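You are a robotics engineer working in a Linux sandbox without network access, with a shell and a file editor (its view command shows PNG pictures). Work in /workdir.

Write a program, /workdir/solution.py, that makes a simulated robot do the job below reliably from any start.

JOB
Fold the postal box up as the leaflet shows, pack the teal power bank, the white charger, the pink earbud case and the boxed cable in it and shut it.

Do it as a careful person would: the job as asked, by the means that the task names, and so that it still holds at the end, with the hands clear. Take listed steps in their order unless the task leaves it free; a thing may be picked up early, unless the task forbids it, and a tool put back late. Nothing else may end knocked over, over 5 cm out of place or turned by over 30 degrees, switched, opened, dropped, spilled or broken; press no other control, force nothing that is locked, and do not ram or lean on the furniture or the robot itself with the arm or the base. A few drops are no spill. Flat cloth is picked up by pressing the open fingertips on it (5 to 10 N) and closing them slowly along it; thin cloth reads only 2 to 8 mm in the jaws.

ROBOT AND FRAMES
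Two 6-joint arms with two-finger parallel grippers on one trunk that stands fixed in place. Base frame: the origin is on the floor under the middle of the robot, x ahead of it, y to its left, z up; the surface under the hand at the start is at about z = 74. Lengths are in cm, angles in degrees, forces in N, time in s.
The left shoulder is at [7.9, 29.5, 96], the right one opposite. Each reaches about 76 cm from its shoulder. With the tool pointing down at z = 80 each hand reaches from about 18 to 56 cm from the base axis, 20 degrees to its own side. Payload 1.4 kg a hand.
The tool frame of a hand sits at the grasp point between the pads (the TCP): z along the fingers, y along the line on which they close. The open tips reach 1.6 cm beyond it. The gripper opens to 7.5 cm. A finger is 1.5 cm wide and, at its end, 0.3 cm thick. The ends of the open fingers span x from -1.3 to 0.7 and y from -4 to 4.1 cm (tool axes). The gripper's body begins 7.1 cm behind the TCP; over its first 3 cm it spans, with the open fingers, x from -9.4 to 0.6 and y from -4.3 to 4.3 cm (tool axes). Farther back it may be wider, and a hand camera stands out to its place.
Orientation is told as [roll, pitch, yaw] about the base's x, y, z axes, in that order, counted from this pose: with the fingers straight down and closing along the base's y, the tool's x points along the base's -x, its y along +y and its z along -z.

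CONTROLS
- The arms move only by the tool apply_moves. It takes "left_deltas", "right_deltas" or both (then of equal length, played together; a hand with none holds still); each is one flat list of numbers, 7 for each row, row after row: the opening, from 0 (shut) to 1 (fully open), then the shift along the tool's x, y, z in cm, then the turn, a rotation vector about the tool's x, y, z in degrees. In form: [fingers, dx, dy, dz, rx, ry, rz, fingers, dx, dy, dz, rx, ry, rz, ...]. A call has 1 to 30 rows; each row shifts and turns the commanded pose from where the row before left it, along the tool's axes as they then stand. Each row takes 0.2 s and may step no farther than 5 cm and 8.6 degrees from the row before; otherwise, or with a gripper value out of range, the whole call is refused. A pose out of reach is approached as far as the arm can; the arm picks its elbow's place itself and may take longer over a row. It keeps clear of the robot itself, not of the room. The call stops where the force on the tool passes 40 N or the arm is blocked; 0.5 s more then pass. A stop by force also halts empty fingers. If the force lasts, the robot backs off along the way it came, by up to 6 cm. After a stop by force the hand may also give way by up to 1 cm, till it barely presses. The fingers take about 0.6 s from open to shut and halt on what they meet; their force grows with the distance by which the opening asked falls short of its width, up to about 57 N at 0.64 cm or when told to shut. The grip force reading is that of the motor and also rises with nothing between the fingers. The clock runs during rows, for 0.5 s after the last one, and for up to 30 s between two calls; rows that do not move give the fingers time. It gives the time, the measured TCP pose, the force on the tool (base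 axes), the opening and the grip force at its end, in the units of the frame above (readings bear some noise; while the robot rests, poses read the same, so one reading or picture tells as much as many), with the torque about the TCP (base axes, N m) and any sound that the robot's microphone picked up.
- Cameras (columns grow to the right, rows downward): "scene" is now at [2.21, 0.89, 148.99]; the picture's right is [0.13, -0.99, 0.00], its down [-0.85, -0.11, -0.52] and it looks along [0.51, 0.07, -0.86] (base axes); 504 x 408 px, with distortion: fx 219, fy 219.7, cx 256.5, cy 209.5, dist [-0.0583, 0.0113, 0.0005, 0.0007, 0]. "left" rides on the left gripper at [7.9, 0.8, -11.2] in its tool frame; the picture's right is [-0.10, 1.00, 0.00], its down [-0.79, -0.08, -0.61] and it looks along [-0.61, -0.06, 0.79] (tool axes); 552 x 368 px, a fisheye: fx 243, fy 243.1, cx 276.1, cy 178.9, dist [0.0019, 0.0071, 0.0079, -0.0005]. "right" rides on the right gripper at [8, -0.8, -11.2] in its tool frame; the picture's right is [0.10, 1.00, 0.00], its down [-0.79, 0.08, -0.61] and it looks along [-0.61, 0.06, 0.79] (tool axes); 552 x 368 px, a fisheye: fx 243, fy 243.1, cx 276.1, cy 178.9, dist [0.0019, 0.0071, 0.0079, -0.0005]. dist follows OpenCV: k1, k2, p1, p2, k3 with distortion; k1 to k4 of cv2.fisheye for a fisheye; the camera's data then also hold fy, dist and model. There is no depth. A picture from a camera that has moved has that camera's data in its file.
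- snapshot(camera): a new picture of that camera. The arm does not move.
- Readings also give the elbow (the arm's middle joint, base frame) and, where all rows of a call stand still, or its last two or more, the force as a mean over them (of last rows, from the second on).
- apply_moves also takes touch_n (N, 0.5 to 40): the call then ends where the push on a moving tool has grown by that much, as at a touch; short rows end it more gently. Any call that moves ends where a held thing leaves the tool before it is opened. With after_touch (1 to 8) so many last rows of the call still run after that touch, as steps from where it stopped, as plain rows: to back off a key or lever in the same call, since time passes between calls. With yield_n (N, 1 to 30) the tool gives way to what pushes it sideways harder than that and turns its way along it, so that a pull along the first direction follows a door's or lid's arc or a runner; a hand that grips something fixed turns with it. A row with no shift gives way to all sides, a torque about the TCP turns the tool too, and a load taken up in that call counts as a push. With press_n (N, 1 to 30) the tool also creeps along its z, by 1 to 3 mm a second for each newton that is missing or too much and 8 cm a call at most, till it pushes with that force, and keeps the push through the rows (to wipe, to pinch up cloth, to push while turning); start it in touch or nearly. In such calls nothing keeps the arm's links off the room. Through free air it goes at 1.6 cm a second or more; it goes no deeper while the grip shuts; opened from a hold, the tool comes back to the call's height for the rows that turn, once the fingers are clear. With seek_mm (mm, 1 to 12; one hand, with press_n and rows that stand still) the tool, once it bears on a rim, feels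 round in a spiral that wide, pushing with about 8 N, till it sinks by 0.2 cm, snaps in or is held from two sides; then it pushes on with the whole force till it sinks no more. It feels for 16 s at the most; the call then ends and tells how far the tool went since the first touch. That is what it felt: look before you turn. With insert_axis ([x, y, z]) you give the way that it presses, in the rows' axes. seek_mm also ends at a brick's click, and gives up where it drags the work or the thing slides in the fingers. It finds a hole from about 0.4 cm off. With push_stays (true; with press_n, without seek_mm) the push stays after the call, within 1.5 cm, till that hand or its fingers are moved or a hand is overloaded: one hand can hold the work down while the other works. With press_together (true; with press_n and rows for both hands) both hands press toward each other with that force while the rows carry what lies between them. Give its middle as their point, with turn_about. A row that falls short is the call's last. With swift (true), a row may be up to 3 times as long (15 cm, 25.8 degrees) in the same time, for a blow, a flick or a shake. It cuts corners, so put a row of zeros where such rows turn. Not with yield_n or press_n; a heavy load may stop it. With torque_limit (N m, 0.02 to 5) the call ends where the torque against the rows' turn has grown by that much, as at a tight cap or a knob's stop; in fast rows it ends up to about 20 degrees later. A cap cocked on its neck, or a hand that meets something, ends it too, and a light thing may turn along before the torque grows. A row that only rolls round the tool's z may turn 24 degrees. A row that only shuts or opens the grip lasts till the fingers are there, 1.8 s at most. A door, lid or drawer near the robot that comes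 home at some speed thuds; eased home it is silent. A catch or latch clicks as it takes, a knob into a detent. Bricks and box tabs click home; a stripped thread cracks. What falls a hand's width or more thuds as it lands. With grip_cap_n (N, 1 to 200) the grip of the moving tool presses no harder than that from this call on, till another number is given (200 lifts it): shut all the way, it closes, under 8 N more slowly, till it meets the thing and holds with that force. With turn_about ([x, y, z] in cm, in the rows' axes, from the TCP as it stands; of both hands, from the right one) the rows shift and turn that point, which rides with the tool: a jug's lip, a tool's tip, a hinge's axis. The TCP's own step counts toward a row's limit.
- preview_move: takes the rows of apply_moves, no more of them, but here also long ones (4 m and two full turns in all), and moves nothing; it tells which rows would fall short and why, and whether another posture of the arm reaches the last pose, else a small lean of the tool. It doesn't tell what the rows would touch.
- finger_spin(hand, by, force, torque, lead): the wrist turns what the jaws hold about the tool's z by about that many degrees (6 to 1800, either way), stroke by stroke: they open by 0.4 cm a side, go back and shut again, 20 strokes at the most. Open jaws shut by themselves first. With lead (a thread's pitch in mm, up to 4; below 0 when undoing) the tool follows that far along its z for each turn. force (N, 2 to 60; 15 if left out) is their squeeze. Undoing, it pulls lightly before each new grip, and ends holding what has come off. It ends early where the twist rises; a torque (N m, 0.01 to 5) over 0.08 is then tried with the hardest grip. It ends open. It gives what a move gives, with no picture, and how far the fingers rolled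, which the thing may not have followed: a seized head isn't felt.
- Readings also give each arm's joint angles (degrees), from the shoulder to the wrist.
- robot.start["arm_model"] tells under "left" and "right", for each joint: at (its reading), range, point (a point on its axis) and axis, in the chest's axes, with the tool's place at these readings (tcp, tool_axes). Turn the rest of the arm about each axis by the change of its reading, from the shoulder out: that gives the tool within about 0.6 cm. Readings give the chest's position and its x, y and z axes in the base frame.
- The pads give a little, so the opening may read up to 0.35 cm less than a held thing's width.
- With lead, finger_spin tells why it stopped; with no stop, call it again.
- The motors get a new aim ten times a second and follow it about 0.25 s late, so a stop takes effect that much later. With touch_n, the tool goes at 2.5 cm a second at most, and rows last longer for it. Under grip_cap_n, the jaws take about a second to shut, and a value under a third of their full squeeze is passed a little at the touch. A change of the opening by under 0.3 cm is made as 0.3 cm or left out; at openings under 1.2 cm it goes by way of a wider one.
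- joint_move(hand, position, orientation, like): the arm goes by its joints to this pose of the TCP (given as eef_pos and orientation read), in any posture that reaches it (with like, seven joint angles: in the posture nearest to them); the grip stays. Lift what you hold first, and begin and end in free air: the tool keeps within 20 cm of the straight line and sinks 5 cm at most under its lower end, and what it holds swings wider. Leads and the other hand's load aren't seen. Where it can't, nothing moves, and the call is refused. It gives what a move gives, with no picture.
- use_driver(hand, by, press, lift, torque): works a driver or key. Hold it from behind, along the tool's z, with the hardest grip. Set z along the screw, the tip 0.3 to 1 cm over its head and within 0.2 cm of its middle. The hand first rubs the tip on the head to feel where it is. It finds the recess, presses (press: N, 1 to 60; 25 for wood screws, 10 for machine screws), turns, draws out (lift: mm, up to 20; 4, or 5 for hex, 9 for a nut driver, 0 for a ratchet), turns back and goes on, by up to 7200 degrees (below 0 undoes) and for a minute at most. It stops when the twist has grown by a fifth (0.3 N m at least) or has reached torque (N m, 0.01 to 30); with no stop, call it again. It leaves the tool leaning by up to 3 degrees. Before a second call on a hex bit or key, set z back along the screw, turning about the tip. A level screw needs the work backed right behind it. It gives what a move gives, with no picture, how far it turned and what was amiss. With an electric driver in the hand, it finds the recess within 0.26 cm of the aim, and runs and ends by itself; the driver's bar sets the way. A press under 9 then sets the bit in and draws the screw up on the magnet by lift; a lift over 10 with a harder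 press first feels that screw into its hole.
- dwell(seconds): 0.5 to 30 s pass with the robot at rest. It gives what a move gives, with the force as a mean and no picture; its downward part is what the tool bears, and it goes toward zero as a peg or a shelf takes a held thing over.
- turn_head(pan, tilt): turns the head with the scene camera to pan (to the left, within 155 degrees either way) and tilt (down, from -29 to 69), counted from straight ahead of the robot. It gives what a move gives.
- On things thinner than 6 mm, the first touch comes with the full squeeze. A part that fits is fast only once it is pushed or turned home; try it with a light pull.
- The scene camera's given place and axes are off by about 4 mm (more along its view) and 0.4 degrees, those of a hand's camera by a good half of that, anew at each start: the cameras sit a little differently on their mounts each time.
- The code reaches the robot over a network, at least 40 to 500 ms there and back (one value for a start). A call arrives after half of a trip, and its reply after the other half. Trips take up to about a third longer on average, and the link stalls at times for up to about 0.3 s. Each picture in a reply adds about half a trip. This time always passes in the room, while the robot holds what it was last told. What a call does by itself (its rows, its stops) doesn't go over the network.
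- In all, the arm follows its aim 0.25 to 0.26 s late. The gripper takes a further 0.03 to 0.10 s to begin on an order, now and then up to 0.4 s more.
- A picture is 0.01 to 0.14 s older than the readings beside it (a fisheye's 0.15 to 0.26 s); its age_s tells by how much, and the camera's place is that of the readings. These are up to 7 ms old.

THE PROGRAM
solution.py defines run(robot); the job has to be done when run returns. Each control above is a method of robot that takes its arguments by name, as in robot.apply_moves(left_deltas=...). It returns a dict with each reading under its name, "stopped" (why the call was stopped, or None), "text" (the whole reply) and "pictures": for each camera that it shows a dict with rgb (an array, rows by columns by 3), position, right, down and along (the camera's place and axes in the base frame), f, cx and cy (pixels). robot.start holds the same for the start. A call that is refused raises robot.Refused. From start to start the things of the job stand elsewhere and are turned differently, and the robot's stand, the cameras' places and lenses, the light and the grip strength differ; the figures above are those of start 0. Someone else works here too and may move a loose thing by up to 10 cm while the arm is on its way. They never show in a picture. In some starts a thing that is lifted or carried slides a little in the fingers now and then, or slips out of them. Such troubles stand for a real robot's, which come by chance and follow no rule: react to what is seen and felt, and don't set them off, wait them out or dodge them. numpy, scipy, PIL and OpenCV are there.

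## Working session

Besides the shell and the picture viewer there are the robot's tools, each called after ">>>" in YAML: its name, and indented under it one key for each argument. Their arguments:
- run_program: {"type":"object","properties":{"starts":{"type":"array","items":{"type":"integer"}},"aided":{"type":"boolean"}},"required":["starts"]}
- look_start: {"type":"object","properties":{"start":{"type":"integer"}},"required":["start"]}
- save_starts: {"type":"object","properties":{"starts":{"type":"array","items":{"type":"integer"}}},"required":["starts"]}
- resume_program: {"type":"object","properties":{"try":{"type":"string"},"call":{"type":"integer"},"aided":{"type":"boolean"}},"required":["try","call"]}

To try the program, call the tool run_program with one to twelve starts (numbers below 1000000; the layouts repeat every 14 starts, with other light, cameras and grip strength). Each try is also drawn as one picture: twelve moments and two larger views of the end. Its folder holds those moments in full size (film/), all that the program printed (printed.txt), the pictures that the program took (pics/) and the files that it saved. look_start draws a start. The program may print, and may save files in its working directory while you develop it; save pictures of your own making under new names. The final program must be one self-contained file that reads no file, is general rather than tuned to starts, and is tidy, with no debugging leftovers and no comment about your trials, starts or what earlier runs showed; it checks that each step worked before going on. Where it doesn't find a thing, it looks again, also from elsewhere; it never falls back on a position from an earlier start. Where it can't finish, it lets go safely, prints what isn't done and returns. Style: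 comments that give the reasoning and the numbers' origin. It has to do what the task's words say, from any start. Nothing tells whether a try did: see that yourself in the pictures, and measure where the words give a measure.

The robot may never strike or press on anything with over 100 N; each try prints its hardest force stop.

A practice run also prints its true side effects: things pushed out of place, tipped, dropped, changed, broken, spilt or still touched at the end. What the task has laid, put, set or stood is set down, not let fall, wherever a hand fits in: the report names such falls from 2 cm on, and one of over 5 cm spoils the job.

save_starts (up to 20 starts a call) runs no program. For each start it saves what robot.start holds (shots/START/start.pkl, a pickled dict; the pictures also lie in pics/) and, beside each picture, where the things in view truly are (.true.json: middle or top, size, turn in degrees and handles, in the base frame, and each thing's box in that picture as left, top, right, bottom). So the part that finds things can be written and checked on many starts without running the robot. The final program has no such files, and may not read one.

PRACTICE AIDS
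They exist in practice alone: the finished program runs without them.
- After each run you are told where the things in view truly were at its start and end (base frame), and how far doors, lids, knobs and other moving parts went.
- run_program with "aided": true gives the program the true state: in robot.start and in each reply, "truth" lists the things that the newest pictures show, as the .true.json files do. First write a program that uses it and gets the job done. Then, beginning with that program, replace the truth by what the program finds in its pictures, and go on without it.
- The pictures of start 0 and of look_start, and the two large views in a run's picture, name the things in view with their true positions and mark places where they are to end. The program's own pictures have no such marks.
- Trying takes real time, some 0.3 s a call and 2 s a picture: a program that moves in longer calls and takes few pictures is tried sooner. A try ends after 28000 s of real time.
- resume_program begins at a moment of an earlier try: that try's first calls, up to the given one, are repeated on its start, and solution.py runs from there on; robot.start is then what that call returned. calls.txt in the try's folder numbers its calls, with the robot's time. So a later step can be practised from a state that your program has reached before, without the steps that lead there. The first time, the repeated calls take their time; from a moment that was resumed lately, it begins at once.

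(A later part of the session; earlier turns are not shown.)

```bash
cd /workdir; cat src/a_geom.py src/b_see.py
```

```text
import re

import cv2
import numpy as np
from scipy import ndimage
from scipy.spatial import distance
from scipy.spatial.transform import Rotation

# ---------------------------------------------------------------- geometry

X, Y, Z = np.eye(3)
TABLE = 74.0            # height of the work surface, as the task gives it
TIP = 1.6               # the fingertips reach this far beyond the TCP
SPAN = 7.5              # full opening of the gripper
DOWN = np.diag([-1., 1., -1.])      # tool axes at orientation [0, 0, 0]
SHOULDER = {'left': np.array([6., 30., 96.]), 'right': np.array([6., -30., 96.])}


def sin(deg):
    return np.sin(np.radians(deg))


def cos(deg):
    return np.cos(np.radians(deg))


def unit(v):
    return v / np.maximum(np.linalg.norm(v, axis=-1, keepdims=True), 1e-9)


def turn(vector):
    """Rotation matrix of a rotation vector given in degrees."""
    return Rotation.from_rotvec(vector, degrees=True).as_matrix()


def turn_of(matrix):
    return Rotation.from_matrix(matrix).as_rotvec(degrees=True)


def wrist(hand, p, R):
    """The wrist's centre, from the first joint's axis (lengths from arm_model)."""
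    return p - 16.63 * R[:, 2] - 4.4 * R[:, 0] - SHOULDER[hand]


def joints(hand, p, R):
    """Joint angles for a tool pose, the reach that the arm has left (cm), and each joint's
    line as a point and an axis."""
    side = 1 if hand == 'right' else -1
    w, z = wrist(hand, p, R), R[:, 2]
    out = unit(w * [1, 1, 0])
    across = np.cross(Z, out)
    pitch = np.degrees(np.arctan2(z @ out, z[2])) % 360
    sway = np.degrees(np.arcsin(np.clip(z @ across, -1, 1)))
    x, h = w @ out - 2 - 7.38 * sin(pitch), w[2] - 7.38 * cos(pitch)
    upper, fore, far = 26.4, 25.22, np.hypot(x, h)
    bend = np.degrees(np.arccos(np.clip((far**2 - upper**2 - fore**2) / (2 * upper * fore), -1, 1)))
    lift = np.degrees(np.arctan2(x, h) - np.arctan2(fore * sin(bend), upper + fore * cos(bend)))
    front = cos(pitch) * out - sin(pitch) * Z
    roll = np.degrees(np.arctan2(front @ R[:, 1], front @ R[:, 0]))
    angles = [side * np.degrees(np.arctan2(w[1], w[0])), lift, bend + 13.75,
              pitch - lift - bend - 13.75, 90 - side * sway, -side * roll]
    points = [0 * Z, 2 * out, (2 + upper * sin(lift)) * out + upper * cos(lift) * Z, (2 + x) * out + h * Z, w, w]
    return np.array(angles), upper + fore - far, (SHOULDER[hand] + points, np.array([Z, across, across, across, front, z]))


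def pushing(hand, p, R, point, force):
    """The pose to ask for so that the soft arm stays at (p, R) while its `point` exerts `force`."""
    points, axes = joints(hand, p, R)[2]
    torques = np.sum(axes * np.cross(point - points, force), axis=1) / 100
    # degrees per N m, from the lag of the readings behind the command under load
    spins = axes * (torques * [0.16, 0.14, 0.17, 1.9, 1.9, 1.9])[:, None]
    return p + np.radians(np.cross(spins, p - points).sum(axis=0)), turn(spins.sum(axis=0)) @ R


def ease(hand, p, R):
    """Degrees between a pose and the nearest joint limit; negative if out of reach."""
    q, spare, _ = joints(hand, p, R)
    if spare <= 0:
        return 5 * spare
    return min(np.min(q - [-148, -88, 14, -88, 2, -118]), np.min([173, 118, 175, 88, 178, 118] - q))


# Balls that stand for an arm where the robot keeps the two apart, fitted to preview_move's
# answers: link (0 forearm, 1 wrist, 2 hand), centre in that link's axes, radius.
BALLS = np.array([(0, -2.8, 5.6, 2, 1.9), (0, -8, 0, 4, 3.5), (0, 1.7, 0, -1.1, 4.7), (1, -5.4, 0, -3.1, 3.2),
                  (1, 0.4, 0, 6.7, 3.4), (1, -1.9, 0, -0.4, 3.6), (2, -4.7, 0, -15.1, 3.3), (2, -8, 0, -9.6, 2.6),
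                  (2, -6.7, 5.3, -9, 1.2), (2, -6.7, -5.3, -9, 1.2), (2, -2.6, 0, -6.3, 2.8), (2, 0, 0, 0.5, 1.3),
                  (2, 8.5, 0, -12, 2), (2, 3.9, 0, -12, 1.2)])


def balls(hand, p, R):
    points, axes = joints(hand, p, R)[2]
    links = [(points[k], np.c_[a, axes[1], np.cross(a, axes[1])])
             for k in (3, 4) for a in [unit(points[k] - points[k - 1])]] + [(p, R)]
    return np.array([links[int(b[0])][0] + links[int(b[0])][1] @ b[1:4] for b in BALLS])


def gap(one, other):
    """Room (cm) between an arm's balls and the other arm's, the robot's table-high base and
    the arm's own post; the last two are fitted like the balls, but only to 2 cm."""
    x, y, z = one.T
    base = np.hypot(np.maximum(x - 16.8, 0), np.maximum(z - 86.6, 0))
    post = np.hypot(np.hypot(x - 3.8, abs(y) - 30), np.maximum(z - 96, 0)) - 7.3
    return np.min(np.c_[distance.cdist(one, other) - BALLS[:, 4], base - 1, post - 1] - BALLS[:, 4:])

# ---------------------------------------------------------------- the blank
# Its own frame: origin on the table under the middle of the floor panel, u across (away
# from the robot), v along it toward the front wall, z up. Sizes in cm, read off rectified
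# pictures of the flat blank. A panel: parent, a point of its crease, outward way, outline.

CARD = 0.27
FRONT, BACK, HIGH = 8.64, -8.68, 4.95       # the floor's creases; the height of the lid's


def mirrored(half):
    return half + [(-u, v) for u, v in reversed(half)]


PANELS = {
    'floor': (None, (0, 0), (0, 1), mirrored([(9.15, -8.68), (9.15, 8.64)])),
    'front wall': ('floor', (0, 8.64), (0, 1), mirrored([(9.3, 8.64), (9.3, 13.44)])),
    'wall top': ('front wall', (0, 13.44), (0, 1), mirrored([(9.0, 13.44), (9.0, 14.12)])),
    'inner wall': ('wall top', (0, 14.12), (0, 1), mirrored(
        [(9.0, 14.12), (8.67, 18.62), (6.8, 18.62), (6.6, 18.95), (3.6, 18.95), (3.4, 18.62)])),
    'back wall': ('floor', (0, -8.68), (0, -1), mirrored([(9.3, -8.68), (9.3, -13.49)])),
    'lid': ('back wall', (0, -13.49), (0, -1), mirrored([(8.85, -13.49), (8.85, -29.8)])),
    'tuck': ('lid', (0, -29.8), (0, -1), mirrored([(8.35, -29.8), (7.1, -33.9)])),
}
for _end, _s in (('near', -1), ('far', 1)):
    for _name, _parent, _crease, _out, _outline in (
            ('side', 'floor', (9.15, 0), (_s, 0), [(9.15, -8.4), (14.0, -8.4), (14.0, 8.3), (9.15, 8.3)]),
            ('front ear', _end + ' side', (11.6, 8.31), (0, 1),
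             [(9.6, 8.3), (13.85, 8.3), (13.85, 12.1), (12.8, 14.2), (9.6, 14.2)]),
            ('back ear', _end + ' side', (11.6, -8.31), (0, -1),
             [(9.6, -8.4), (13.85, -8.4), (13.85, -12.0), (12.8, -14.0), (9.6, -14.0)]),
            ('wing', 'lid', (8.74, -22.5), (_s, 0),
             [(8.74, -14.15), (10.25, -14.9), (11.25, -16.0), (12.7, -18.6), (12.7, -27.67), (8.74, -29.1)])):
        PANELS[f'{_end} {_name}'] = (_parent, (_s * _crease[0], _crease[1]), _out,
                                     [(_s * u, v) for u, v in _outline])


def rim(outline, step=0.7):
    """Points round a flat outline, at half the card's thickness, and their tangents."""
    corners = np.array([(u, v, CARD / 2) for u, v in outline])
    points, tangents = [], []
    for a, b in zip(corners, np.roll(corners, -1, axis=0)):
        n = max(1, round(np.linalg.norm(b - a) / step))
        points += [a + (b - a) * (i + 0.5) / n for i in range(n)]
        tangents += [unit(b - a)] * n
    return np.array(points), np.array(tangents)


RIMS = {name: rim(panel[3]) for name, panel in PANELS.items()}
OWNER = np.concatenate([[k] * len(RIMS[name][0]) for k, name in enumerate(PANELS)])
# creases show as darker lines; the wall top's two lie too close together to tell apart
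LINED = np.concatenate([(abs((RIMS[name][0][:, :2] - crease) @ out) < 0.12) & (name not in ('floor', 'wall top', 'inner wall'))
                        for name, (_, crease, out, _) in PANELS.items()])


# Length, width and height of the things to pack, and their places on the box's floor: u, v and
# the heading of the long side. These keep clear of the wings and the tuck flap, which come
# down inside the walls, and leave gaps for the fingers.
ITEMS = {'teal power bank': ((9.2, 5.6, 2.0), (2.7, -3.7, 180)), 'white charger': ((7.4, 3.6, 2.0), (-4.9, -3.7, 90)),
         'pink earbud case': ((5.6, 4.4, 2.1), (-4, 3.2, 180)), 'boxed cable': ((7.0, 4.8, 1.8), (3.5, 2.9, 180))}


class Blank:
    """Where the blank is believed to lie, how far each crease is bent, and how far it is
    tipped over the floor's front edge."""

    def __init__(self, x, y, yaw, bent=None, tilt=0.):
        self.x, self.y, self.yaw, self.tilt = x, y, yaw, tilt
        self.bent = dict(bent or dict.fromkeys(PANELS, 0.))
        self.R = turn(Z * yaw) @ turn(-X * tilt)
        self.origin = [x, y, TABLE] + FRONT * (turn(Z * yaw) - self.R)[:, 1]

    def axes(self):
        return self.R

    def world(self, point):
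        return np.asarray(point, float) @ self.R.T + self.origin

    def local(self, point):
        return (point - self.origin) @ self.R

    def frames(self):
        """For each panel, the turn and shift that take flat coordinates to the base frame."""
        frames = {None: (self.axes(), self.world([0, 0, 0]))}
        for name, (parent, crease, out, _) in PANELS.items():
            R, t = frames[parent]
            pivot, bend = np.array([*crease, CARD / 2]), turn(np.cross([*out, 0], Z) * self.bent[name])
            frames[name] = (R @ bend, t + R @ (pivot - bend @ pivot))
        return frames

    def rims(self):
        """For each panel: its rim's points, their tangents and its normal, in the base frame."""
        frames = self.frames()
        return [(points @ frames[name][0].T + frames[name][1], tangents @ frames[name][0].T,
                 np.tile(frames[name][0][:, 2], (len(points), 1))) for name, (points, tangents) in RIMS.items()]


# ---------------------------------------------------------------- pictures

APEX = (0.46, 0.19)      # where a fingertip's point shows: tool x, and y beyond the pad


def sample(image, uv, order=1):
    return ndimage.map_coordinates(image, [uv[..., 1], uv[..., 0]], order=order)


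class View:
    """One picture. A hand's camera rides on the tool, whose true pose differs from the one
    read by a turn `skew` (degrees) about the TCP and a shift `slip` (cm); the camera sits
    `mount` (cm, tool axes) off its given place."""

    def __init__(self, picture, tool=None, opening=SPAN, skew=(0, 0, 0), slip=(0, 0, 0), mount=(0, 0, 0)):
        self.picture, self.tool, self.opening = picture, tool, opening
        self.skew, self.slip, self.mount = (np.array(v, float) for v in (skew, slip, mount))
        self.rgb = np.asarray(picture['rgb'], np.float32)
        log = np.log(cv2.GaussianBlur(self.rgb, (0, 0), 0.8) + 2)
        # log(red / blue) ignores shadows; it is about 0.28 higher on card than on the table
        self.brown = log[..., 0] - log[..., 2]
        self.light = log.mean(axis=2)

    def camera(self):
        axes = np.array([self.picture[k] for k in ('right', 'down', 'along')], float).T
        place = np.array(self.picture['position'], float)
        if self.tool is None:
            return place, axes
        E = turn(self.skew)
        return self.tool[0] + self.slip + E @ (place - self.tool[0] + self.tool[1] @ self.mount), E @ axes

    def project(self, points):
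        place, axes = self.camera()
        c, k = self.picture, self.picture['dist']
        x, y, z = np.moveaxis((points - place) @ axes, -1, 0)
        if c['model'] == 'fisheye':
            r = np.maximum(np.hypot(x, y), 1e-9)
            angle = np.arctan2(r, z)
            a2 = np.minimum(angle**2, 2.)
            gain = angle / r * (1 + a2 * (k[0] + a2 * (k[1] + a2 * (k[2] + a2 * k[3]))))
            x, y = x * gain, y * gain
        else:
            x, y = x / np.maximum(z, 1.), y / np.maximum(z, 1.)
            r2 = np.minimum(x * x + y * y, 4.)
            gain = 1 + r2 * (k[0] + r2 * (k[1] + r2 * k[4]))
            x, y = (x * gain + 2 * k[2] * x * y + k[3] * (r2 + 2 * x * x),
                    y * gain + k[2] * (r2 + 2 * y * y) + 2 * k[3] * x * y)
        return np.stack([c['f'] * x + c['cx'], c['fy'] * y + c['cy']], axis=-1)

    def shows(self, points):
        """Whether points lie in the picture and are not behind the camera's own gripper."""
        uv = self.project(points)
        h, w = self.light.shape
        seen = (uv.min(axis=-1) > 3) & (uv[..., 0] < w - 4) & (uv[..., 1] < h - 4)
        if self.tool is None:
            return seen
        seen &= np.hypot(uv[..., 0] - self.picture['cx'], uv[..., 1] - self.picture['cy']) < 262
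        R, p = turn(self.skew) @ self.tool[1], self.tool[0] + self.slip
        eye, ray = (self.camera()[0] - p) @ R, (points - self.camera()[0]) @ R
        # a finger is a wedge that grows from its tip to 10 cm by 2 cm at its root
        for depth in np.arange(0, 9, 0.5):
            t = (TIP - depth - eye[2]) / np.maximum(ray[..., 2], 1e-9)
            x, y = eye[0] + t * ray[..., 0], abs(eye[1] + t * ray[..., 1]) - self.opening / 2
            seen &= ~((t < 1) & (x < 1.2) & (x > -1.2 - depth) & (y > -0.25) & (y < 0.6 + 0.22 * depth))
        return seen & ((uv[..., 1] < 244) | (abs(uv[..., 0] - self.picture['cx']) > 165))    # the gripper's body

    def find_mount(self):
        """The camera's offset on the open gripper, from where the fingertips show; or None."""
        p, R = self.tool
        tips = p + self.slip + np.array([[APEX[0], s * (self.opening / 2 + APEX[1]), TIP] for s in (-1, 1)]) @ (turn(self.skew) @ R).T
        found = []
        for u, v in self.project(tips):
            patch = cv2.resize(cv2.getRectSubPix(self.rgb.mean(axis=2), (40, 40), (u, v + 6)), (160, 160))
            dark, bright = np.percentile(patch[110:], 15), np.median(patch[:20])
            labels, _ = ndimage.label(patch < (dark + bright) / 2)
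            rows, columns = np.nonzero(labels == np.argmax(np.bincount(labels[140:].ravel())[1:]) + 1) if labels[140:].any() else ((), ())
            if bright < dark + 25 or len(rows) == 0 or rows.min() < 8:
                return None
            top = rows < rows.min() + 10
            found.append([u + (columns[top].mean() - 79.5) / 4, v + 6 + (rows[top].mean() - 79.5) / 4])
        self.found = np.array(found)  #D
        axes = turn(self.skew) @ R
        J = np.stack([(self.project(tips - 0.1 * a) - self.project(tips)).ravel() / 0.1 for a in axes.T], axis=1)
        miss = (found - self.project(tips)).ravel()
        offset = np.linalg.solve(J.T @ J + 2 * np.eye(3), J.T @ miss)
        return self.mount + offset if np.abs(miss - J @ offset).max() < 1.2 else None

    def flat(self, blank, us, vs):
        """Colour and visibility on a grid of the table, laid out along the blank's axes."""
        grid = blank.world(np.stack([*np.meshgrid(us, vs, indexing='ij'), np.full((len(us), len(vs)), CARD)], -1))
        uv = self.project(grid)
        return sample(self.brown, uv), self.shows(grid) & (sample(self.light, uv) > np.log(35))


def card_level(brown):
    """The value of `brown` that parts card from table: midway between the two heaps."""
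    counts = ndimage.gaussian_filter1d(np.histogram(brown, bins=80, range=(0, 0.8))[0].astype(float), 3)
    pairs = np.sqrt(counts[:-28] * counts[28:])
    peaks = np.flatnonzero((pairs == ndimage.maximum_filter1d(pairs, 9)) & (pairs >= 0.4 * pairs.max()))
    return 0.145 + 0.01 * peaks[-1]     # the floor and the table make a greyer pair


def search(view, blank, reach, turns):
    """Slide and turn the blank's silhouette over the table to where it covers most card."""
    cell = 0.4
    us, vs = np.arange(-20 - reach, 20 + reach, cell), np.arange(-40 - reach, 26 + reach, cell)
    pad, eye, best = round(reach / cell), blank.local(view.camera()[0]), None
    shape = np.zeros((len(us) - 2 * pad, len(vs) - 2 * pad), np.uint8)
    for points, _, _ in blank.rims():
        p = blank.local(points)
        p = eye + (p - eye) * ((CARD - eye[2]) / np.minimum(p[:, 2:] - eye[2], -1.))
        cv2.fillPoly(shape, [np.round((p[:, 1::-1] - [vs[pad], us[pad]]) / cell).astype(np.int32)], 1)
    level = None
    for extra in sorted(turns, key=abs):
        trial = Blank(blank.x, blank.y, blank.yaw + extra, blank.bent)
        brown, seen = view.flat(trial, us, vs)
        level = level or card_level(brown[seen])
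        card = (brown > level) & (brown < level + 0.4)
        votes = np.where(seen, np.where(card, 1., np.where(abs(brown - level + 0.1) < 0.12, -1., -0.2)), 0.)
        score = cv2.matchTemplate(votes.astype(np.float32), shape.astype(np.float32), cv2.TM_CCORR)
        i, j = np.unravel_index(np.argmax(score), score.shape)
        if best is None or score[i, j] > best[0]:
            best = score[i, j], trial.world([(i - pad) * cell, (j - pad) * cell, 0]), trial.yaw
    return Blank(*best[1][:2], best[2], blank.bent), best[0] * cell**2


def marks(view, blank):
    """The rim points that this picture should show: on the outline against the table, or on
    a crease line. Gives their numbers, the face (+1 or -1) on which they show, their pixels,
    their normals there and, for a line, half its width in pixels."""
    rims, eye = blank.rims(), view.camera()[0]
    shown = np.zeros(view.light.shape, np.uint8)
    raised = [np.ptp(points[:, 2]) > 0.8 or points[0, 2] > TABLE + 1 for points, _, _ in rims]
    for k in sorted(range(len(rims)), key=lambda k: (raised[k], -np.linalg.norm(rims[k][0].mean(axis=0) - eye))):
        cv2.fillPoly(shown, [np.round(view.project(rims[k][0])).astype(np.int32)], 1 + int(raised[k]))
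    points, tangents, normals = (np.concatenate(part) for part in zip(*rims))
    uv = view.project(points)
    across = unit(view.project(points + 0.1 * tangents) - uv)[:, ::-1] * [1, -1]
    ahead, behind = (np.array([sample(shown, uv + k * s * across, 0) for k in (3, 5, 7)]) for s in (1, -1))
    outline = ~ahead.any(axis=0) & (behind[0] > 0) | ~behind.any(axis=0) & (ahead[0] > 0)
    across = across * np.where(ahead.any(axis=0), -1, 1)[:, None]
    width = abs(np.sum((view.project(points + 0.45 * np.cross(normals, tangents)) - uv) * across, axis=1))
    line = LINED & (ahead[1] == 1) & (behind[1] == 1) & (width > 2.2)
    face = np.where(line, 1, np.sign(np.sum((view.project(points + normals * CARD / 2) - uv) * across, axis=1)))
    keep = np.flatnonzero((outline | line) & view.shows(points))
    uv = view.project(points + normals * face[:, None] * CARD / 2)
    return keep, face[keep], uv[keep], across[keep], (width * line)[keep]


def match(view, uv, across, width, reach):
    """How far along its normal each mark finds its edge or line, and whether it does."""
    offsets = np.arange(-reach, reach + 1.)
    path, normal = uv[:, None] + offsets[:, None] * across[:, None], across[:, None]
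    step = np.mean([sample(view.brown, path - k * normal) - sample(view.brown, path + k * normal) for k in (1, 2, 3)], axis=0)
    step *= np.minimum(sample(view.light, path - 3 * normal), sample(view.light, path + 3 * normal)) > np.log(35)
    wide = normal * width[:, None, None]
    left, middle, right = (np.mean([sample(view.light, path + s * wide + t * wide[..., ::-1] * [1, -1])
                                    for t in (-1, -0.5, 0, 0.5, 1)], axis=0) for s in (-1, 0, 1))
    # a crease is some 6 % darker than the card on both sides; scaled to count like an edge
    groove = 4.5 * ((left + right) / 2 - middle - 0.3 * abs(left - right))
    step = np.where(width[:, None] > 0, groove * (groove < 0.8), step)
    at = np.argmax(np.minimum(step, 0.35) * (1 - 0.4 * (offsets / reach)**2), axis=1)
    near = np.clip(at[:, None] + np.arange(-2, 3), 0, 2 * reach)
    top = np.take_along_axis(step, near, axis=1)
    weight = np.maximum(top - 0.6 * top.max(axis=1, keepdims=True), 1e-6)
    return np.sum(weight * near, axis=1) / weight.sum(axis=1) - reach, top.max(axis=1) > 0.11


def fit(view, blank, loose=None, shift=2., twist=4., skew=1.5, reaches=(14, 9, 5, 3, 3), slip=(0.3, 0.3, 0.4)):
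    """Pull the blank's outline onto the picture's edges. This moves the blank, bends the
    creases named in `loose` and, for a hand's camera, corrects the view's skew and slip; the
    other arguments say how far off each may be. Gives the blank and the share that matched."""
    loose = loose or {}
    start = np.array([blank.x, blank.y, blank.yaw, *view.skew, *view.slip, *(blank.bent[n] for n in loose)])
    spread = np.array([shift, shift, twist, skew, skew, skew, *slip, *loose.values()])

    def apply(x):
        view.skew, view.slip = x[3:6], x[6:9]
        return Blank(*x[:3], {**blank.bent, **dict(zip(loose, x[9:]))}, blank.tilt)

    def pixels(x):
        points, _, normals = (np.concatenate(part)[keep] for part in zip(*apply(x).rims()))
        return np.sum(view.project(points + normals * face[:, None] * CARD / 2) * across, axis=1)

    x, share = start.copy(), 0.
    for reach in reaches:
        keep, face, uv, across, width = marks(view, apply(x))
        miss, found = match(view, uv, across, width, reach)
        if found.sum() < 15:
            return apply(start), 0.
        here = pixels(x)
        J = np.stack([(pixels(x + 0.02 * d) - here) / 0.02 for d in np.diag(spread)], axis=1)
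        move = np.zeros(len(x))
        for scale in np.array([0.6, 0.4, 0.25, 0.2, 0.2]) * reach:
            # neighbours err alike, so a point counts as if it were good to 1.5 pixels only
            weight = found / (1 + ((miss - J @ move) / scale)**2)**2 / 1.5**2
            move = np.linalg.solve(J.T @ (J * weight[:, None]) + np.eye(len(x)),
                                   J.T @ (weight * miss) + (start - x) / spread)
        x = x + move * spread
        share = np.mean(found & (abs(miss - J @ move) < 1.5))
    return apply(x), share



def table_edge(view, blank):
    """The x of the table's near edge: the last strong brightening on the way to the blank."""
    xs = np.arange(12, blank.x - 10, 0.25)
    light = sample(view.light, view.project(np.stack([*np.meshgrid(xs, np.arange(-30., 12), [TABLE], indexing='ij')], -1)[:, :, 0]))
    rise = np.median(light[6:] - light[:-6], axis=1)
    steps = np.flatnonzero((rise == ndimage.maximum_filter1d(rise, 15)) & (rise > 0.35))
    return xs[3 + steps[-1]] if len(steps) else blank.x - 14


def tray_outline(view):
    """Points round the blue tray."""
    grid = np.stack([*np.meshgrid(np.arange(20, 90, 0.5), np.arange(-10, 55, 0.5), [TABLE + 0.6], indexing='ij')], -1)[:, :, 0]
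    red, green, blue = (sample(view.rgb[..., k], view.project(grid)) for k in range(3))
    labels, count = ndimage.label(ndimage.binary_opening((blue > 1.6 * red) & (blue > 1.2 * green) & (green > 1.25 * red), iterations=1))
    if count == 0:
        raise Trouble('the tray is not to be seen')
    corners = cv2.boxPoints(cv2.minAreaRect(grid[labels == 1 + np.argmax(np.bincount(labels.ravel())[1:])][:, :2].astype(np.float32)))
    return np.linspace(corners, np.roll(corners, 1, axis=0), 30).reshape(-1, 2)
```

```bash
cd /workdir; cat src/c_move.py src/d_crease.py
```

```text
# ---------------------------------------------------------------- the arms

class Trouble(Exception):
    """A step that could not be done."""


class Arms:
    """Moves the hands to true poses. The readings come from the motors and are some degrees
    off, so each hand carries a correction that its camera keeps up to date."""

    def __init__(self, robot):
        self.robot, self.reply = robot, dict(robot.start)
        self.aimed = {hand: self.read(hand) for hand in SHOULDER}
        self.opening = {hand: min(self.get(hand, 'gripper_width'), SPAN) for hand in SHOULDER}
        self.skew = {hand: np.zeros(3) for hand in SHOULDER}     # in the arm's upright plane
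        self.slip = {hand: np.zeros(3) for hand in SHOULDER}
        self.mounts = {hand: [] for hand in SHOULDER}
        self.clicks, self.adrift = 0, set()

    def get(self, hand, reading):
        return np.array(self.reply[f'{hand}_{reading}'], float)

    def read(self, hand):
        angles = self.get(hand, 'orientation')
        return self.get(hand, 'eef_pos'), Rotation.from_euler('xyz', angles, degrees=True).as_matrix() @ DOWN

    @staticmethod
    def plane(hand, p, R):
        w = wrist(hand, p, R)
        return turn(Z * np.degrees(np.arctan2(w[1], w[0])))

    def true(self, hand, pose=None):
        p, R = pose or self.read(hand)
        return p + self.slip[hand], turn(self.plane(hand, p, R) @ self.skew[hand]) @ R

    def goal(self, hand):
        """The true pose that the hand was last sent to."""
        return self.true(hand, self.aimed[hand])

    def asked(self, hand, p, R):
        """What the motors must read for the hand to be truly at a pose."""
        return p - self.slip[hand], turn(-self.plane(hand, p, R) @ self.skew[hand]) @ R

    def ease(self, hand, p, R, *_):
        return ease(hand, *self.asked(hand, p, R))

    def room(self, hand, p, R, *_):
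        """Like `ease`, with each cm from the robot's other parts counting as 4 degrees."""
        other, pose = ('left' if hand == 'right' else 'right'), self.asked(hand, p, R)
        return min(ease(hand, *pose), 4 * gap(balls(hand, *pose), balls(other, *self.aimed[other])))

    def tip(self, hand):
        p, R = self.true(hand)
        return p + TIP * R[:, 2]

    def view(self, hand):
        self.reply.update(self.robot.dwell(seconds=0.5))    # the picture is older than its pose
        picture = self.robot.snapshot(camera=hand)['pictures'][hand]
        tool = self.read(hand)
        view = View(picture, tool, self.get(hand, 'gripper_width'),
                    self.plane(hand, *tool) @ self.skew[hand], self.slip[hand])
        mount = view.find_mount() if view.opening > SPAN - 0.2 else None
        if mount is not None:
            self.mounts[hand].append(mount)
        if self.mounts[hand]:
            view.mount = np.median(self.mounts[hand], axis=0)
        return view

    def learn(self, hand, view):
        self.skew[hand], self.slip[hand] = self.plane(hand, *view.tool).T @ view.skew, view.slip.copy()

    def move(self, paths, step=4.5, angle=8.3, still=0, holding=False, **options):
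        """Play lists of (position, axes, opening) waypoints, one list a hand. Gives None,
        or why the move ended early. Unless the hand is `holding` something, the robot's
        notice that a thing has left the jaws is no reason to end: flaps do that."""
        rows, legs_of_rows = {hand: [] for hand in paths}, []
        for k in range(max(map(len, paths.values()))):
            legs, count = {}, 1
            for hand, path in paths.items():
                p, R, opening = path[min(k, len(path) - 1)]
                # the gripper ignores or rounds up changes under 0.3 cm
                if opening is not None and (abs(opening - self.opening[hand]) > 0.305 or opening == 0):
                    self.opening[hand] = float(np.clip(opening, 0, SPAN))
                p, R = self.asked(hand, p, R)
                legs[hand] = p - self.aimed[hand][0], turn_of(self.aimed[hand][1].T @ R)
                count = max(count, int(np.ceil(np.linalg.norm(legs[hand][0]) / step - 1e-6)),
                            int(np.ceil(np.linalg.norm(legs[hand][1]) / angle - 1e-6)))
            legs_of_rows += [k] * count
            for hand, (shift, spin) in legs.items():
                for _ in range(count):
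                    p, R = self.aimed[hand]
                    rows[hand].append([self.opening[hand] / SPAN, *(R.T @ shift / count), *(spin / count)])
                    self.aimed[hand] = p + shift / count, R @ turn(spin / count)
        for hand in paths:
            rows[hand] += [[self.opening[hand] / SPAN, 0, 0, 0, 0, 0, 0]] * still
        for first in range(0, len(rows[hand]), 30):
            deltas = {hand + '_deltas': [float(x) for row in rows[hand][first:first + 30] for x in row] for hand in rows}
            self.reply.update(self.robot.apply_moves(**deltas, **options))
            self.clicks += sum(line.count('click') for line in self.reply['text'].split('\n') if 'heard' in line)
            short = [line for line in self.reply['text'].split('\n') if 'out of reach' in line]
            why = self.reply['stopped'] or (short[0] if short else None)
            if why:
                # the robot now counts its rows from where the hands have got to
                for hand in paths:
                    self.aimed[hand] = self.read(hand)
                self.adrift.update(paths)
                if 'left the tool' in why and not holding:
                    row = re.search(r'row (\d+)', why)
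                    k = legs_of_rows[min(first + int(row[1]) - 1, len(legs_of_rows) - 1) if row else -1]
                    return self.move({hand: path[min(k, len(path) - 1):] for hand, path in paths.items()},
                                     step, angle, still, True, **options)
                stopnote(why)  #D
                return why
        return None

    def settle(self, hand, p, R, opening, lag=0., **options):
        """Go to a pose in free air, asking for as much more as the soft joints fall short by.
        Gives that extra, which also suits poses near by."""
        for _ in range(3):
            stopped = self.move({hand: [(p + lag, R, opening)]}, step=1.5, **options)
            miss = p - self.true(hand)[0]
            if stopped or np.linalg.norm(miss) < 0.2:
                break
            lag = lag + 0.8 * np.clip(miss, -1, 1)
        return lag

    def shift(self, hand, by, opening=None, **options):
        p, R = self.goal(hand)
        return self.move({hand: [(p + by, R, opening)]}, **options)

    def raised(self, hand, p, R, clear):
        """The pose lifted till both fingertips are `clear` cm over the table; where the arm
        can't do that, the hand tilts its wrist toward the shoulder."""
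        tip = p + TIP * R[:, 2]
        for tilt in range(0, 61, 4):
            S = turn(-tilt * self.plane(hand, p, R)[:, 1]) @ R
            q = tip - TIP * S[:, 2] + max(0., TABLE + clear + SPAN / 2 * abs(S[2, 1]) - tip[2]) * Z
            if self.ease(hand, q, S) > 4:
                return q, S
        return q + TIP * (S[:, 2] - R[:, 2]), R

    def route(self, hand, p, R, opening, clear):
        """Waypoints to a pose that keep the fingertips `clear` cm over the table on the way."""
        ends = [self.raised(hand, *pose, clear) for pose in (self.goal(hand), (p, R))]
        path = [(*ends[0], None)]
        rolls = [joints(hand, *pose)[0][5] for pose in ends]
        if abs(rolls[0] - rolls[1]) > 100:
            # the shortest turn might run into the last joint's stop
            middle = (ends[0][0] + ends[1][0]) / 2
            spin = np.mean(rolls) * (-1 if hand == 'right' else 1)
            path.append((*self.raised(hand, middle, self.plane(hand, middle, DOWN) @ turn(Z * spin) @ DOWN, clear), opening))
        return path + [(*ends[1], opening), (p, R, opening)]

    def travel(self, hand, p, R, opening, clear=9.):
        if hand in self.adrift:
            # After a stop under load the robot's aim differs from the reading by up to 1 cm.
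            # A joint move, in free air, names the aim outright.
            self.move({hand: [(*self.raised(hand, *self.goal(hand), clear), None)]})
            self.adrift.discard(hand)
            position, axes = self.aimed[hand] = self.read(hand)
            try:
                self.reply.update(self.robot.joint_move(
                    hand=hand, position=position.tolist(),
                    orientation=Rotation.from_matrix(axes @ DOWN).as_euler('xyz', degrees=True).tolist()))
            except self.robot.Refused:
                pass
        return self.move({hand: self.route(hand, p, R, opening, clear)})


# ---------------------------------------------------------------- creasing
# Card springs back by about half, so a flap that has to stand upright is first folded nearly
# flat. One hand does that: its inner finger holds the card down behind the crease, its outer
# finger takes the flap's edge, and the hand rolls inward while the jaws close.

NOTCH = 0.31            # the smallest change of the opening that the gripper makes


def springs_back_to(peak):
    """Where a crease comes to rest after a bend to `peak` degrees (measured on this card)."""
    return max(0., 0.64 * (peak - 17))


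def straddle(out, side, roll, lean=0.):
    """Tool axes with the jaws across a crease whose flap points along `out`: rolled inward
    about the crease by `roll`, leaning along it by `lean`; `side` picks the outer finger."""
    y = side * out
    return turn(np.cross(out, Z) * roll) @ turn(out * lean) @ np.c_[np.cross(Z, y), y, -Z]


def corner(radius, angle, inset, roll):
    """A point of the flap's outer face from the inner fingertip: along the jaws, and up the fingers."""
    x = radius * cos(angle) + CARD / 2 * sin(angle) + inset
    z = radius * sin(angle) - CARD / 2 * (1 + cos(angle))
    return x * cos(roll) + z * sin(roll), z * cos(roll) - x * sin(roll)


class Foothold:
    """A hand whose inner fingertip is pressed on one spot of the card and stays there, while
    the hand rolls, spins and closes about it."""

    def __init__(self, arms, hand, blank, spot, out, side, opening, roll=0., lean=0.):
        self.arms, self.hand, self.blank, self.side = arms, hand, blank, side
        self.spot, self.out, self.opening, self.roll, self.lean = np.array([*spot[:2], CARD]), out, opening, roll, lean
        self.depth, self.push, self.borne = 0., 0., 1.      # borne: the inner finger's share of the push

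    def pose(self, lift=0., push=0.):
        R = self.blank.axes() @ straddle(self.out, self.side, self.roll, self.lean)
        # a rolled finger stands on its back edge, 0.3 cm behind the pad
        heel = self.blank.world(self.spot - 0.28 * self.out + lift * Z)
        p = heel - R @ [0, -self.side * (self.opening / 2 + 0.28), TIP] + 0.75 * abs(sin(self.lean)) * Z
        load = heel + R[:, 1] * self.side * self.opening * (1 - self.borne)
        return (*pushing(self.hand, p, R, load, -Z * push), self.opening)

    def felt(self):
        return self.arms.get(self.hand, 'ft_force')[2]

    def bear(self, push):
        """Go to the present pose, pushing down with `push`. Gives the squeeze."""
        # the arm yields upward by 1 cm for about 45 N
        self.depth += np.clip((self.push - self.felt()) / 45, -0.3, 0.3) if self.push else 0.
        self.push = push
        stopped = self.arms.move({self.hand: [self.pose(-self.depth, push)]})
        note(self)  #D
        if stopped:
            raise Trouble('the hand was stopped')
        return self.squeeze()

    def squeeze(self):
        """The outer pad's force. The jaws give 1 cm for 62 N, and on a rolled hand half of
        what the inner finger bears along them helps to close them."""
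        give = self.arms.get(self.hand, 'gripper_width') - self.arms.opening[self.hand]
        grip = self.arms.get(self.hand, 'grip_force')
        return (grip if grip > 1 else min(62 * give, 0.)) + self.felt() * sin(max(self.roll, 0)) / 2

    def land(self, push, over):
        self.arms.travel(self.hand, *self.arms.raised(self.hand, *self.pose()[:2], over), self.opening, over)
        self.arms.move({self.hand: [self.pose(1.)]}, step=1.5)
        self.arms.move({self.hand: [self.pose(), self.pose(0, 0.7 * push)]}, step=0.3)
        self.push = push
        for _ in range(7):
            if abs(self.felt() - push) < 3:
                break
            self.bear(push)
        NOTE[1:] = [f'z{self.depth:.1f}']  #D

    def level(self):
        """Roll till both fingertips bear, as the torque about the TCP tells."""
        stride, last = 1.2, 0
        for _ in range(7):
            push, twist = (self.blank.axes().T @ self.arms.get(self.hand, k) for k in ('ft_force', 'ft_torque'))
            share = 0.5 - (100 * twist @ np.cross(self.out, Z) - TIP * push @ self.out) / (max(push[2], 5) * self.opening)
            if 0.25 < share < 0.8:
                break
            way = 1 if share < 0.5 else -1
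            stride /= 2 if way == -last or 0.1 < share < 0.9 else 1
            self.roll, last = self.roll + way * stride, way
            self.depth += np.radians(way * stride) * self.opening / 2
            self.bear(self.push)
            NOTE[-1] = f'({self.roll:.1f})'  #D

    def most_roll(self):
        """How far the wrist can roll here, with some degrees to spare."""
        now, best = self.roll, 20
        for self.roll in range(22, 58, 2):
            if min(self.arms.ease(self.hand, *self.pose(0.3, push)) for push in (0, 24)) < 3:
                break
            best = self.roll
        self.roll = now
        return best

    def rise(self, over):
        self.arms.move({self.hand: [self.pose(0.3), (*self.arms.raised(self.hand, *self.pose()[:2], over), None)]}, step=2.5)

    def leave(self, path, over):
        """Let go by way of `path`, open the jaws, and roll back while rising."""
        self.roll = min(self.roll, self.most_roll() - 6)
        # the jaws answer sooner than the arm: opened under load they would dig into the table
        path = path + [self.pose(0.2 - self.depth)]
        self.opening = SPAN
        path += [self.pose(0.3 + sin(max(self.roll, 0)) / 2)]
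        self.roll = min(self.roll, 5.)
        self.arms.move({self.hand: path + [(*self.arms.raised(self.hand, *self.pose()[:2], over), SPAN)]}, step=2.5)


def lift_flap(foot, length, angle, inset):
    """Raise a flap by its edge, to about upright at best. Gives its angle and the inset.

    Up to about 40 degrees from the pad the edge sticks to it, so it is carried by rolling;
    beyond that it slides up the pad as the jaws close, with next to no grip force."""
    most, reach = foot.most_roll(), corner(length, angle, 0, 0)[0]
    # A closing step that makes the inner finger skid shakes the edge down a little. While the
    # edge is at the very tip, the stroke must get by on one hard squeeze.
    low = length * sin(angle) < 0.7
    foot.bear(7)
    foot.opening = min(foot.opening - NOTCH, reach + inset - 0.05)
    foot.bear(7)
    squeeze = foot.bear(17 if low else 24)
    for _ in range(4 if angle < 36 else 0):
        if squeeze > (9 if low else 3.5):
            break
        foot.opening -= NOTCH
        squeeze = foot.bear(foot.push)
    if angle < 36:
        inset = foot.arms.get(foot.hand, 'gripper_width') - reach
    on_pad, foot.borne, angles = corner(length, angle, inset, foot.roll)[1], 1., np.arange(0., 100.)
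    slack = 0.
    while angle < (84 if foot.roll < 20 else 78) and foot.opening > 3:
        # far rolled, friction in the jaws hides the squeeze: go by how the span has shrunk
        closing = squeeze < (7 if low else 4.5) if foot.roll < 20 or low else slack > 0.12
        if closing and low or foot.roll >= most:
            break
        if closing:
            foot.opening -= NOTCH
            foot.roll = min(most, foot.roll + (2.5 if angle - foot.roll < 45 and foot.roll > 1 else 0))
        else:
            foot.roll = min(most, foot.roll + (6 if squeeze > 10 else 3.5))
        squeeze, width = foot.bear(24), foot.arms.get(foot.hand, 'gripper_width')
        if closing and squeeze < 4.5 and angle - foot.roll > 33:
            angle = max(angle, angles[corner(length, angles, inset, foot.roll)[0] > width].max(initial=0))
            on_pad = corner(length, angle, inset, foot.roll)[1]
        else:
            height = on_pad * cos(foot.roll) + width * sin(foot.roll) + 0.2
            angle = max(angle, np.degrees(np.arcsin(min(height / length, 0.997))))
            if closing or foot.roll < 20:
                inset = min(inset, (width - corner(length, angle, 0, foot.roll)[0]) / cos(foot.roll))
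        slack = width - corner(length, angle, inset, foot.roll)[0]
        NOTE[-1] += f'~{angle:.0f};'  #D
    return angle, inset


def fold_over(foot, length, angle, inset, peak):
    """Push a raised flap over: first the outer pad bears on its edge, then the fingertip on its
    face, at about 0.6 of its length. Gives the angle reached and the way back."""
    most, back = min(foot.most_roll(), 42), []
    for aim in np.arange(angle + 1, peak + 1):
        x, z = corner(0.62 * length, max(aim, 115), inset, 0)
        roll = min(most, np.degrees(np.arctan2(z, x)), max(foot.roll, aim - 68), foot.roll + 8)
        if aim - roll < 90:
            width = corner(length, aim, inset, roll)[0]
        elif aim > 160:
            width = np.hypot(x, z)
        else:
            width = (inset * sin(aim) + CARD / 2 * (1 + cos(aim))) / sin(aim - roll)
        if aim - roll > 90 and corner(length, aim, inset, roll)[0] < 0.6:
            break       # the edge would meet the inner finger
        if width < foot.opening - NOTCH or abs(roll - foot.roll) > 6 and aim > 120 or aim + 1 > peak:
            foot.roll, foot.opening = roll, width if width < foot.opening - NOTCH else foot.opening
            foot.borne = np.interp(aim, [110, 175], [1, 0.5])
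            if foot.bear(22) > 22:
                break
            angle = aim
            back.insert(0, (aim, foot.pose(-foot.depth, 10), foot.roll))
            NOTE[-1] += f'~{angle:.0f};'  #D
    back = [step for step in back if step[0] > 110][1::2]
    if back:
        foot.roll, foot.opening = back[-1][2], back[-1][1][2]
    return angle, [step[1] for step in back]


# The side walls: the point of the crease where the hand works, and which finger is the outer
# one. Their creases go no further than about 138 degrees.
SIDES = {'near side': ((-9.15, -4), 1), 'far side': ((9.15, -4), -1)}
WALL, SIDE_PEAK = 4.85, 142

# Flaps that are pinched by their faces: where the fingertips go, the way the fingers point at
# no lean, and the flap's length. Then the grips to choose from: whether the fingers' widening
# side faces away from the crease (1) or toward it (-1), and their lean toward the crease.
PINCHES = {'tuck': ((0, -31.7), (1, 0), 4.1, [(wide, lean) for wide in (1, -1) for lean in range(50, 131, 20)])}
for _end, _s in (('near', -1), ('far', 1)):
    for _which, _v in (('front', 1), ('back', -1)):
        PINCHES[f'{_end} {_which} ear'] = ((_s * 12.05, _v * 12.6), (-_s, 0), 5.9,
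                                           [(1, -20), (1, -10), (1, 0), (1, 10), (-1, 0), (-1, 10), (-1, 20)])
    PINCHES[_end + ' wing'] = ((_s * 11.5, -26.2), (0, 1), 3.96, [(1, 10), (1, 18), (1, 26), (1, 34)])
```

```bash
cd /workdir; cat src/k_job.py
```

```text
# ---------------------------------------------------------------- the job

class Job:
    def __init__(self, robot):
        self.robot, self.arms, self.blank = robot, Arms(robot), None
        self.edge, self.tray = None, None

    def survey(self):
        """With the hands out of the way, find the blank, the table's edge and the tray."""
        self.park('left', 'right')
        view = View(self.robot.snapshot(camera='scene')['pictures']['scene'])
        blank, _ = search(view, Blank(43, -13, 0), 16, range(-30, 31, 3))
        self.blank, share = fit(view, blank, reaches=(5, 3, 3))
        seen('scene', view, self.blank, share)  #D
        self.edge, self.tray = table_edge(view, self.blank), tray_outline(view)
        self.hover('far side', inward=8)
        self.look('right', first=True)

    def spot(self, x, y, yaw):
        """The place nearest to a wanted one where the box's floor is on the table and the
        card keeps 3 cm from the tray."""
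        blank = Blank(max(x, self.edge + 7), y, yaw, self.blank.bent)
        while distance.cdist(np.vstack([rim[0] for rim in blank.rims()])[:, :2], self.tray).min() < 3:
            blank = Blank(blank.x, blank.y - 0.5, yaw, blank.bent)
        return blank.x, blank.y

    def look(self, hand, loose=None, first=False):
        """Place the blank afresh, as the hand's own camera sees it."""
        view = self.arms.view(hand)
        if first:
            blank, share = fit(view, self.blank, loose, 0.6, 0.5, 4., (28, 20, 14, 9, 5, 3, 3))
        else:
            near = true_blank(self.blank)  #D
            blank, share = fit(view, near, loose, reaches=(20, 14, 9, 5, 3, 3))
        seen(hand, view, blank, share, loose)  #D
        self.blank = blank
        self.arms.learn(hand, view)
        return share

    def align(self, hand):
        """Correct a hand's pose by the blank as the other hand has placed it."""
        view = self.arms.view(hand)
        blank, share = fit(view, self.blank, None, 0.01, 0.01, 4., (28, 20, 14, 9, 5, 3, 3), (1., 1., 0.5))
        seen(hand, view, blank, share)  #D
        self.arms.learn(hand, view)

    def stroke(self, name, hand='right'):
        """Bend one flap further, with one hand."""
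        out, (crease, side), length, peak = np.array([*PANELS[name][2], 0.]), SIDES[name], WALL, SIDE_PEAK
        angle = start = max(self.blank.bent[name], 0.)
        height, reach = length * sin(start), corner(length, start, 0, 0)[0]
        # close to the crease the span from the inner finger to the edge hardly changes
        inset = 1.0 if height < 0.7 else min(7.0 - reach, length + 0.9)
        opening = min(SPAN, inset + reach + 0.6 + start / 60)
        roll = -np.degrees(CARD / opening) if start < 50 else 2.
        foot = Foothold(self.arms, hand, self.blank, [*crease, 0] - out * inset, out, side, opening, roll)
        foot.borne, back = 0.5 if start < 50 else 1., []
        NOTE[:] = [f'{name} from {start:.1f} d{inset:.1f}']; DEV['flap'] = name  #D
        try:
            foot.land(17, height + 1.5)
            if start < 25:
                foot.level()
            if start < 50:
                angle, inset = lift_flap(foot, length, start, inset)
            if angle - foot.roll > 44 and foot.roll < 20:
                angle, back = fold_over(foot, length, angle, inset, peak)
        except Trouble:
            pass        # the next look tells what came of it
        foot.leave(back, length + 1)
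        self.blank.bent[name] = max(start, springs_back_to(angle))
        log(*NOTE, f'peak {angle:.0f}')  #D

    def hover(self, name, inward=6.):
        """Bring the right hand over the card inside of a flap, from where the flap's edge
        stands out against the table."""
        out, (crease, side) = np.array([*PANELS[name][2], 0.]), SIDES[name]
        R = self.blank.axes() @ straddle(out, side, 0)
        spot = self.blank.world(np.array([*crease, 2]) - out * inward)
        self.arms.travel('right', *self.arms.raised('right', spot, R, 7), SPAN, clear=7)

    def inspect(self, name, spread=8., inward=6.):
        self.hover(name, inward)
        cheat(self)  #D
        return self.look('right', {name: spread})

    def drag(self, x, y, hand='right'):
        """Slide the blank: the fingertips hold on card better than card does on the table."""
        by = np.array([x - self.blank.x, y - self.blank.y, 0])
        foot = Foothold(self.arms, hand, self.blank, (-2, -4), X, -1, 3.)
        foot.borne = 0.5
        NOTE[:] = ['drag']; DEV['flap'] = 'floor'  #D
        foot.land(10, 7)
        foot.blank = self.blank = Blank(x, y, self.blank.yaw, self.blank.bent)
        p, R, opening = foot.pose(-foot.depth, 10)
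        self.arms.move({hand: [(p + unit(by), R, opening)]}, step=1.5)
        # the soft arm trails by some 2 cm
        self.arms.shift(hand, 1.3 * (foot.pose()[0] - self.arms.true(hand)[0]) * [1, 1, 0], step=1.)
        self.arms.move({hand: [(p, R, opening)]})
        foot.rise(7)
        log(*NOTE, by.round(1))  #D

    def take_side(self, wall='near side', lean=0., v=-2.):
        """Pinch a raised side wall with the right hand, which leans toward the lid by `lean`.
        Gives the hand's pose as a function of the blank's place and the wall's angle."""
        rest, (crease, side), out = self.blank.bent[wall], SIDES[wall], np.array([*PANELS[wall][2], 0.])

        def grip(blank, rise=0., opening=0., angle=rest):
            # where the hand can't lean as far as the wall, the jaws bend it upright
            R = blank.axes() @ straddle(out, side, max(angle - 90, -8 if wall == 'far side' else -20), lean * out[0])
            return blank.world([crease[0], v, rise] + 3.6 * (out * cos(angle) + Z * sin(angle))), R, opening

        self.arms.travel('right', *grip(self.blank, 3.5, 3.5), clear=6.5)
        self.arms.move({'right': [grip(self.blank, 0, 3.5)]}, step=1.5)
        self.arms.move({'right': [grip(self.blank)]}, still=3)
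        return grip

    def release_side(self, grip):
        self.arms.move({'right': [grip(self.blank, 0, 3.5)]}, still=2)
        self.arms.move({'right': [grip(self.blank, 4.5, 3.5)]}, step=2.5)

    def place(self, x, y, yaw):
        """Move and turn the blank by its near side wall."""
        grip, start = self.take_side(), self.blank
        self.blank = Blank(x, y, yaw, start.bent)
        self.arms.move({'right': [grip(start, 0.3), grip(self.blank, 0.3), grip(self.blank)]}, step=1.5, angle=3)
        self.release_side(grip)

    def hold(self, hand, spot, roll, push=20):
        """Press the card on the table with shut fingers that lean toward the lid by `roll`."""
        NOTE[:] = ['hold']; DEV['flap'] = 'floor'  #D
        foot = Foothold(self.arms, hand, self.blank, spot, Y, 1, 0., roll)
        foot.land(push, 7)
        return foot

    def crease(self, name, enough):
        """Bend a side wall stroke by stroke till it stays at `enough` degrees."""
        self.inspect(name, spread=0.1)
        stage(self, name)  #D
        for n in range(12):
            if self.blank.bent[name] >= enough:
                return
            x, y = self.spot(39, -15, self.blank.yaw)
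            if np.hypot(x - self.blank.x, y - self.blank.y) > (2.5 if self.blank.bent[name] < 35 else 5):
                self.drag(x, y)
                self.inspect(name, spread=0.1)
            before = self.blank.bent[name]  #D
            self.stroke(name)
            self.inspect(name, spread=0.1)
            log(f'      -> {self.blank.bent[name]:.0f}'); brief(f'{self.blank.bent[name]:.0f}')  #D
            if n > 7 or before > 70 and self.blank.bent[name] > 70: break  #D
        if self.blank.bent[name] < 70:
            raise Trouble(f'the {name} does not stay bent')

    def park(self, *hands):
        for hand in hands:
            self.arms.travel(hand, np.array([30., 1.1 * SHOULDER[hand][1], 93.]), DOWN, SPAN)

    def on_flap(self, name, angle, wide, lean, opening=0., back=0., across=0., above=0., others=None, pull=0.):
        """The right hand with its jaws on the faces of a flap that is bent by `angle`. It may be
        drawn `back`, moved `across` toward the crease, or held `above` the flap's inner face."""
        point, along = (np.array([*part, 0.]) for part in PINCHES[name][:2])
        out, blank = np.array([*PANELS[name][2], 0.]), self.blank
        F, t = Blank(blank.x, blank.y, blank.yaw, {**blank.bent, **(others or {}), name: angle}, blank.tilt).frames()[name]
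        z, x = cos(lean) * along - sin(lean) * out, -wide * (cos(lean) * out + sin(lean) * along)
        return F @ (point + (CARD / 2 + above) * Z - across * out - (TIP + back) * z - pull * Y) + t, F @ np.c_[x, np.cross(z, x), z], opening

    def clearance(self):
        return 7. if self.blank.bent['back wall'] < 15 else 22.

    def peer(self, name):
        """Look at a flap, and at the panel that carries it, from where the right hand is."""
        cheat(self)  #D
        self.look('right', {name: 0.1})
        cheat(self)  #D

    def twist(self, name, most, steady=None, hold=None):
        """Pinch a flap and turn it about its crease by `most` degrees, or as far as the wrist goes.
        `steady` names angles to which other creases are taken meanwhile; `hold` steadies the blank."""
        def turned(angle, way):
            share = np.clip((angle - start) / 40, 0, 1)
            others = {n: share * a + (1 - share) * self.blank.bent[n] for n, a in (steady or {}).items()}
            # the lid would buckle at its two hinges if it weren't kept taut
            return self.on_flap(name, angle, *way, others=others, pull=0.8 * share * ('wing' in name))

        def range_of(way):
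            angles = np.linspace(start, most, 14)
            room = np.minimum.accumulate([self.arms.room('right', *self.on_flap(name, start, *way, back=4.5))]
                                         + [self.arms.room('right', *turned(a, way)) for a in angles])[1:]
            return max(zip(angles + np.minimum(room, 12) / 3 - 1000 * (room < 4), angles)) + (way,)

        start = self.blank.bent[name]
        score, peak, way = max(map(range_of, PINCHES[name][3]))
        log(name, f'{start:.0f} to {peak:.0f}', way, round(score - peak))  #D
        if DEV.get('dry'): return round(peak), way, round(3 * (score - peak))  #D
        if score < start + 20:
            raise Trouble(f'the {name} is out of reach')
        self.arms.travel('right', *self.on_flap(name, start, *way, SPAN, 4.5), clear=self.clearance())
        self.peer(name)
        foot, start, wide = hold and hold(), self.blank.bent[name], 3.5 if 'ear' in name else 5.5
        lag = self.arms.settle('right', *self.on_flap(name, start, *way, wide, 3))
        p, R, _ = self.on_flap(name, start, *way)
        self.arms.move({'right': [(p + lag, R, wide)]}, step=1.5)
        self.arms.move({'right': [(p + lag, R, 0)]}, still=3)
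        self.arms.move({'right': [(p + lag, R, 0) for a in np.arange(peak, start, -8)[::-1] for p, R, _ in [turned(a, way)]]}, still=3)
        if DEV.get('peaks'): cheat(self); log('  peak', tell(name, PANELS[name][0], 'back wall'), self.arms.get('right', 'ft_force').round(), self.arms.get('right', 'gripper_width'))  #D
        rest = self.blank.bent[name] = max(start, springs_back_to(peak))
        back = [turned(a, way) for a in np.arange(peak, rest + 20, -8)] + [self.on_flap(name, rest, *way)]
        self.arms.move({'right': [(p + lag, R, 0) for p, R, _ in back]})
        self.arms.shift('right', 0, 3.5, still=2)
        self.arms.move({'right': [self.on_flap(name, rest, *way, 3.5, 4.5), self.on_flap(name, rest, *way, SPAN, 5)]}, step=2.5)
        if foot:
            foot.rise(7)
        self.peer(name)

    def hem(self, name, gap):
        """Fold a standing flap back on its neighbour. One finger slides along behind that panel
        while the other pushes the flap over; then the jaws close on both, down to `gap`."""
        point, _, length, grips = PINCHES[name]
        radius = (np.array(point) - PANELS[name][1]) @ PANELS[name][2]

        def at(way, beyond, opening, back=0.):
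            return self.on_flap(name, 0, *way, opening, back, radius - beyond, opening / 2 - 0.7 * min(1, opening / 2))

        wide = 0.55 * length + 0.7
        steps = [(0.6 * length + 1, wide, 4), (0.6 * length + 1, wide), (-0.3 * length, wide), (-0.6 * length, 0.75 * wide),
                 (-0.6 * length, gap), (-0.6 * length, SPAN), (-0.6 * length, SPAN, 5)]
        room, way = max((5 * min(9, *(self.arms.room('right', *at(way, *step)) for step in steps)) + 3 * way[0] - abs(way[1]) / 10, way) for way in grips)
        log('hem', name, way, round(room))  #D
        if DEV.get('dry'): return way, round(min(self.arms.room('right', *at(way, *step)) for step in steps))  #D
        self.arms.travel('right', *at(way, *steps[0])[:2], SPAN, clear=self.clearance())
        self.peer(name)
        lag = self.arms.settle('right', *at(way, *steps[0]))
        for step in steps[1:]:
            p, R, opening = at(way, *step)
            self.arms.move({'right': [(p + lag, R, opening)]}, step=1.2, still=2 * (step[1] in (gap, SPAN)))
            if DEV.get('peaks'): cheat(self); log('  ', np.round(step, 1), tell(name, PANELS[name][0], 'back wall'), self.arms.get('right', 'ft_force').round(), self.arms.get('right', 'gripper_width'))  #D
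        self.blank.bent[name] = 90.
        self.peer(name)
```

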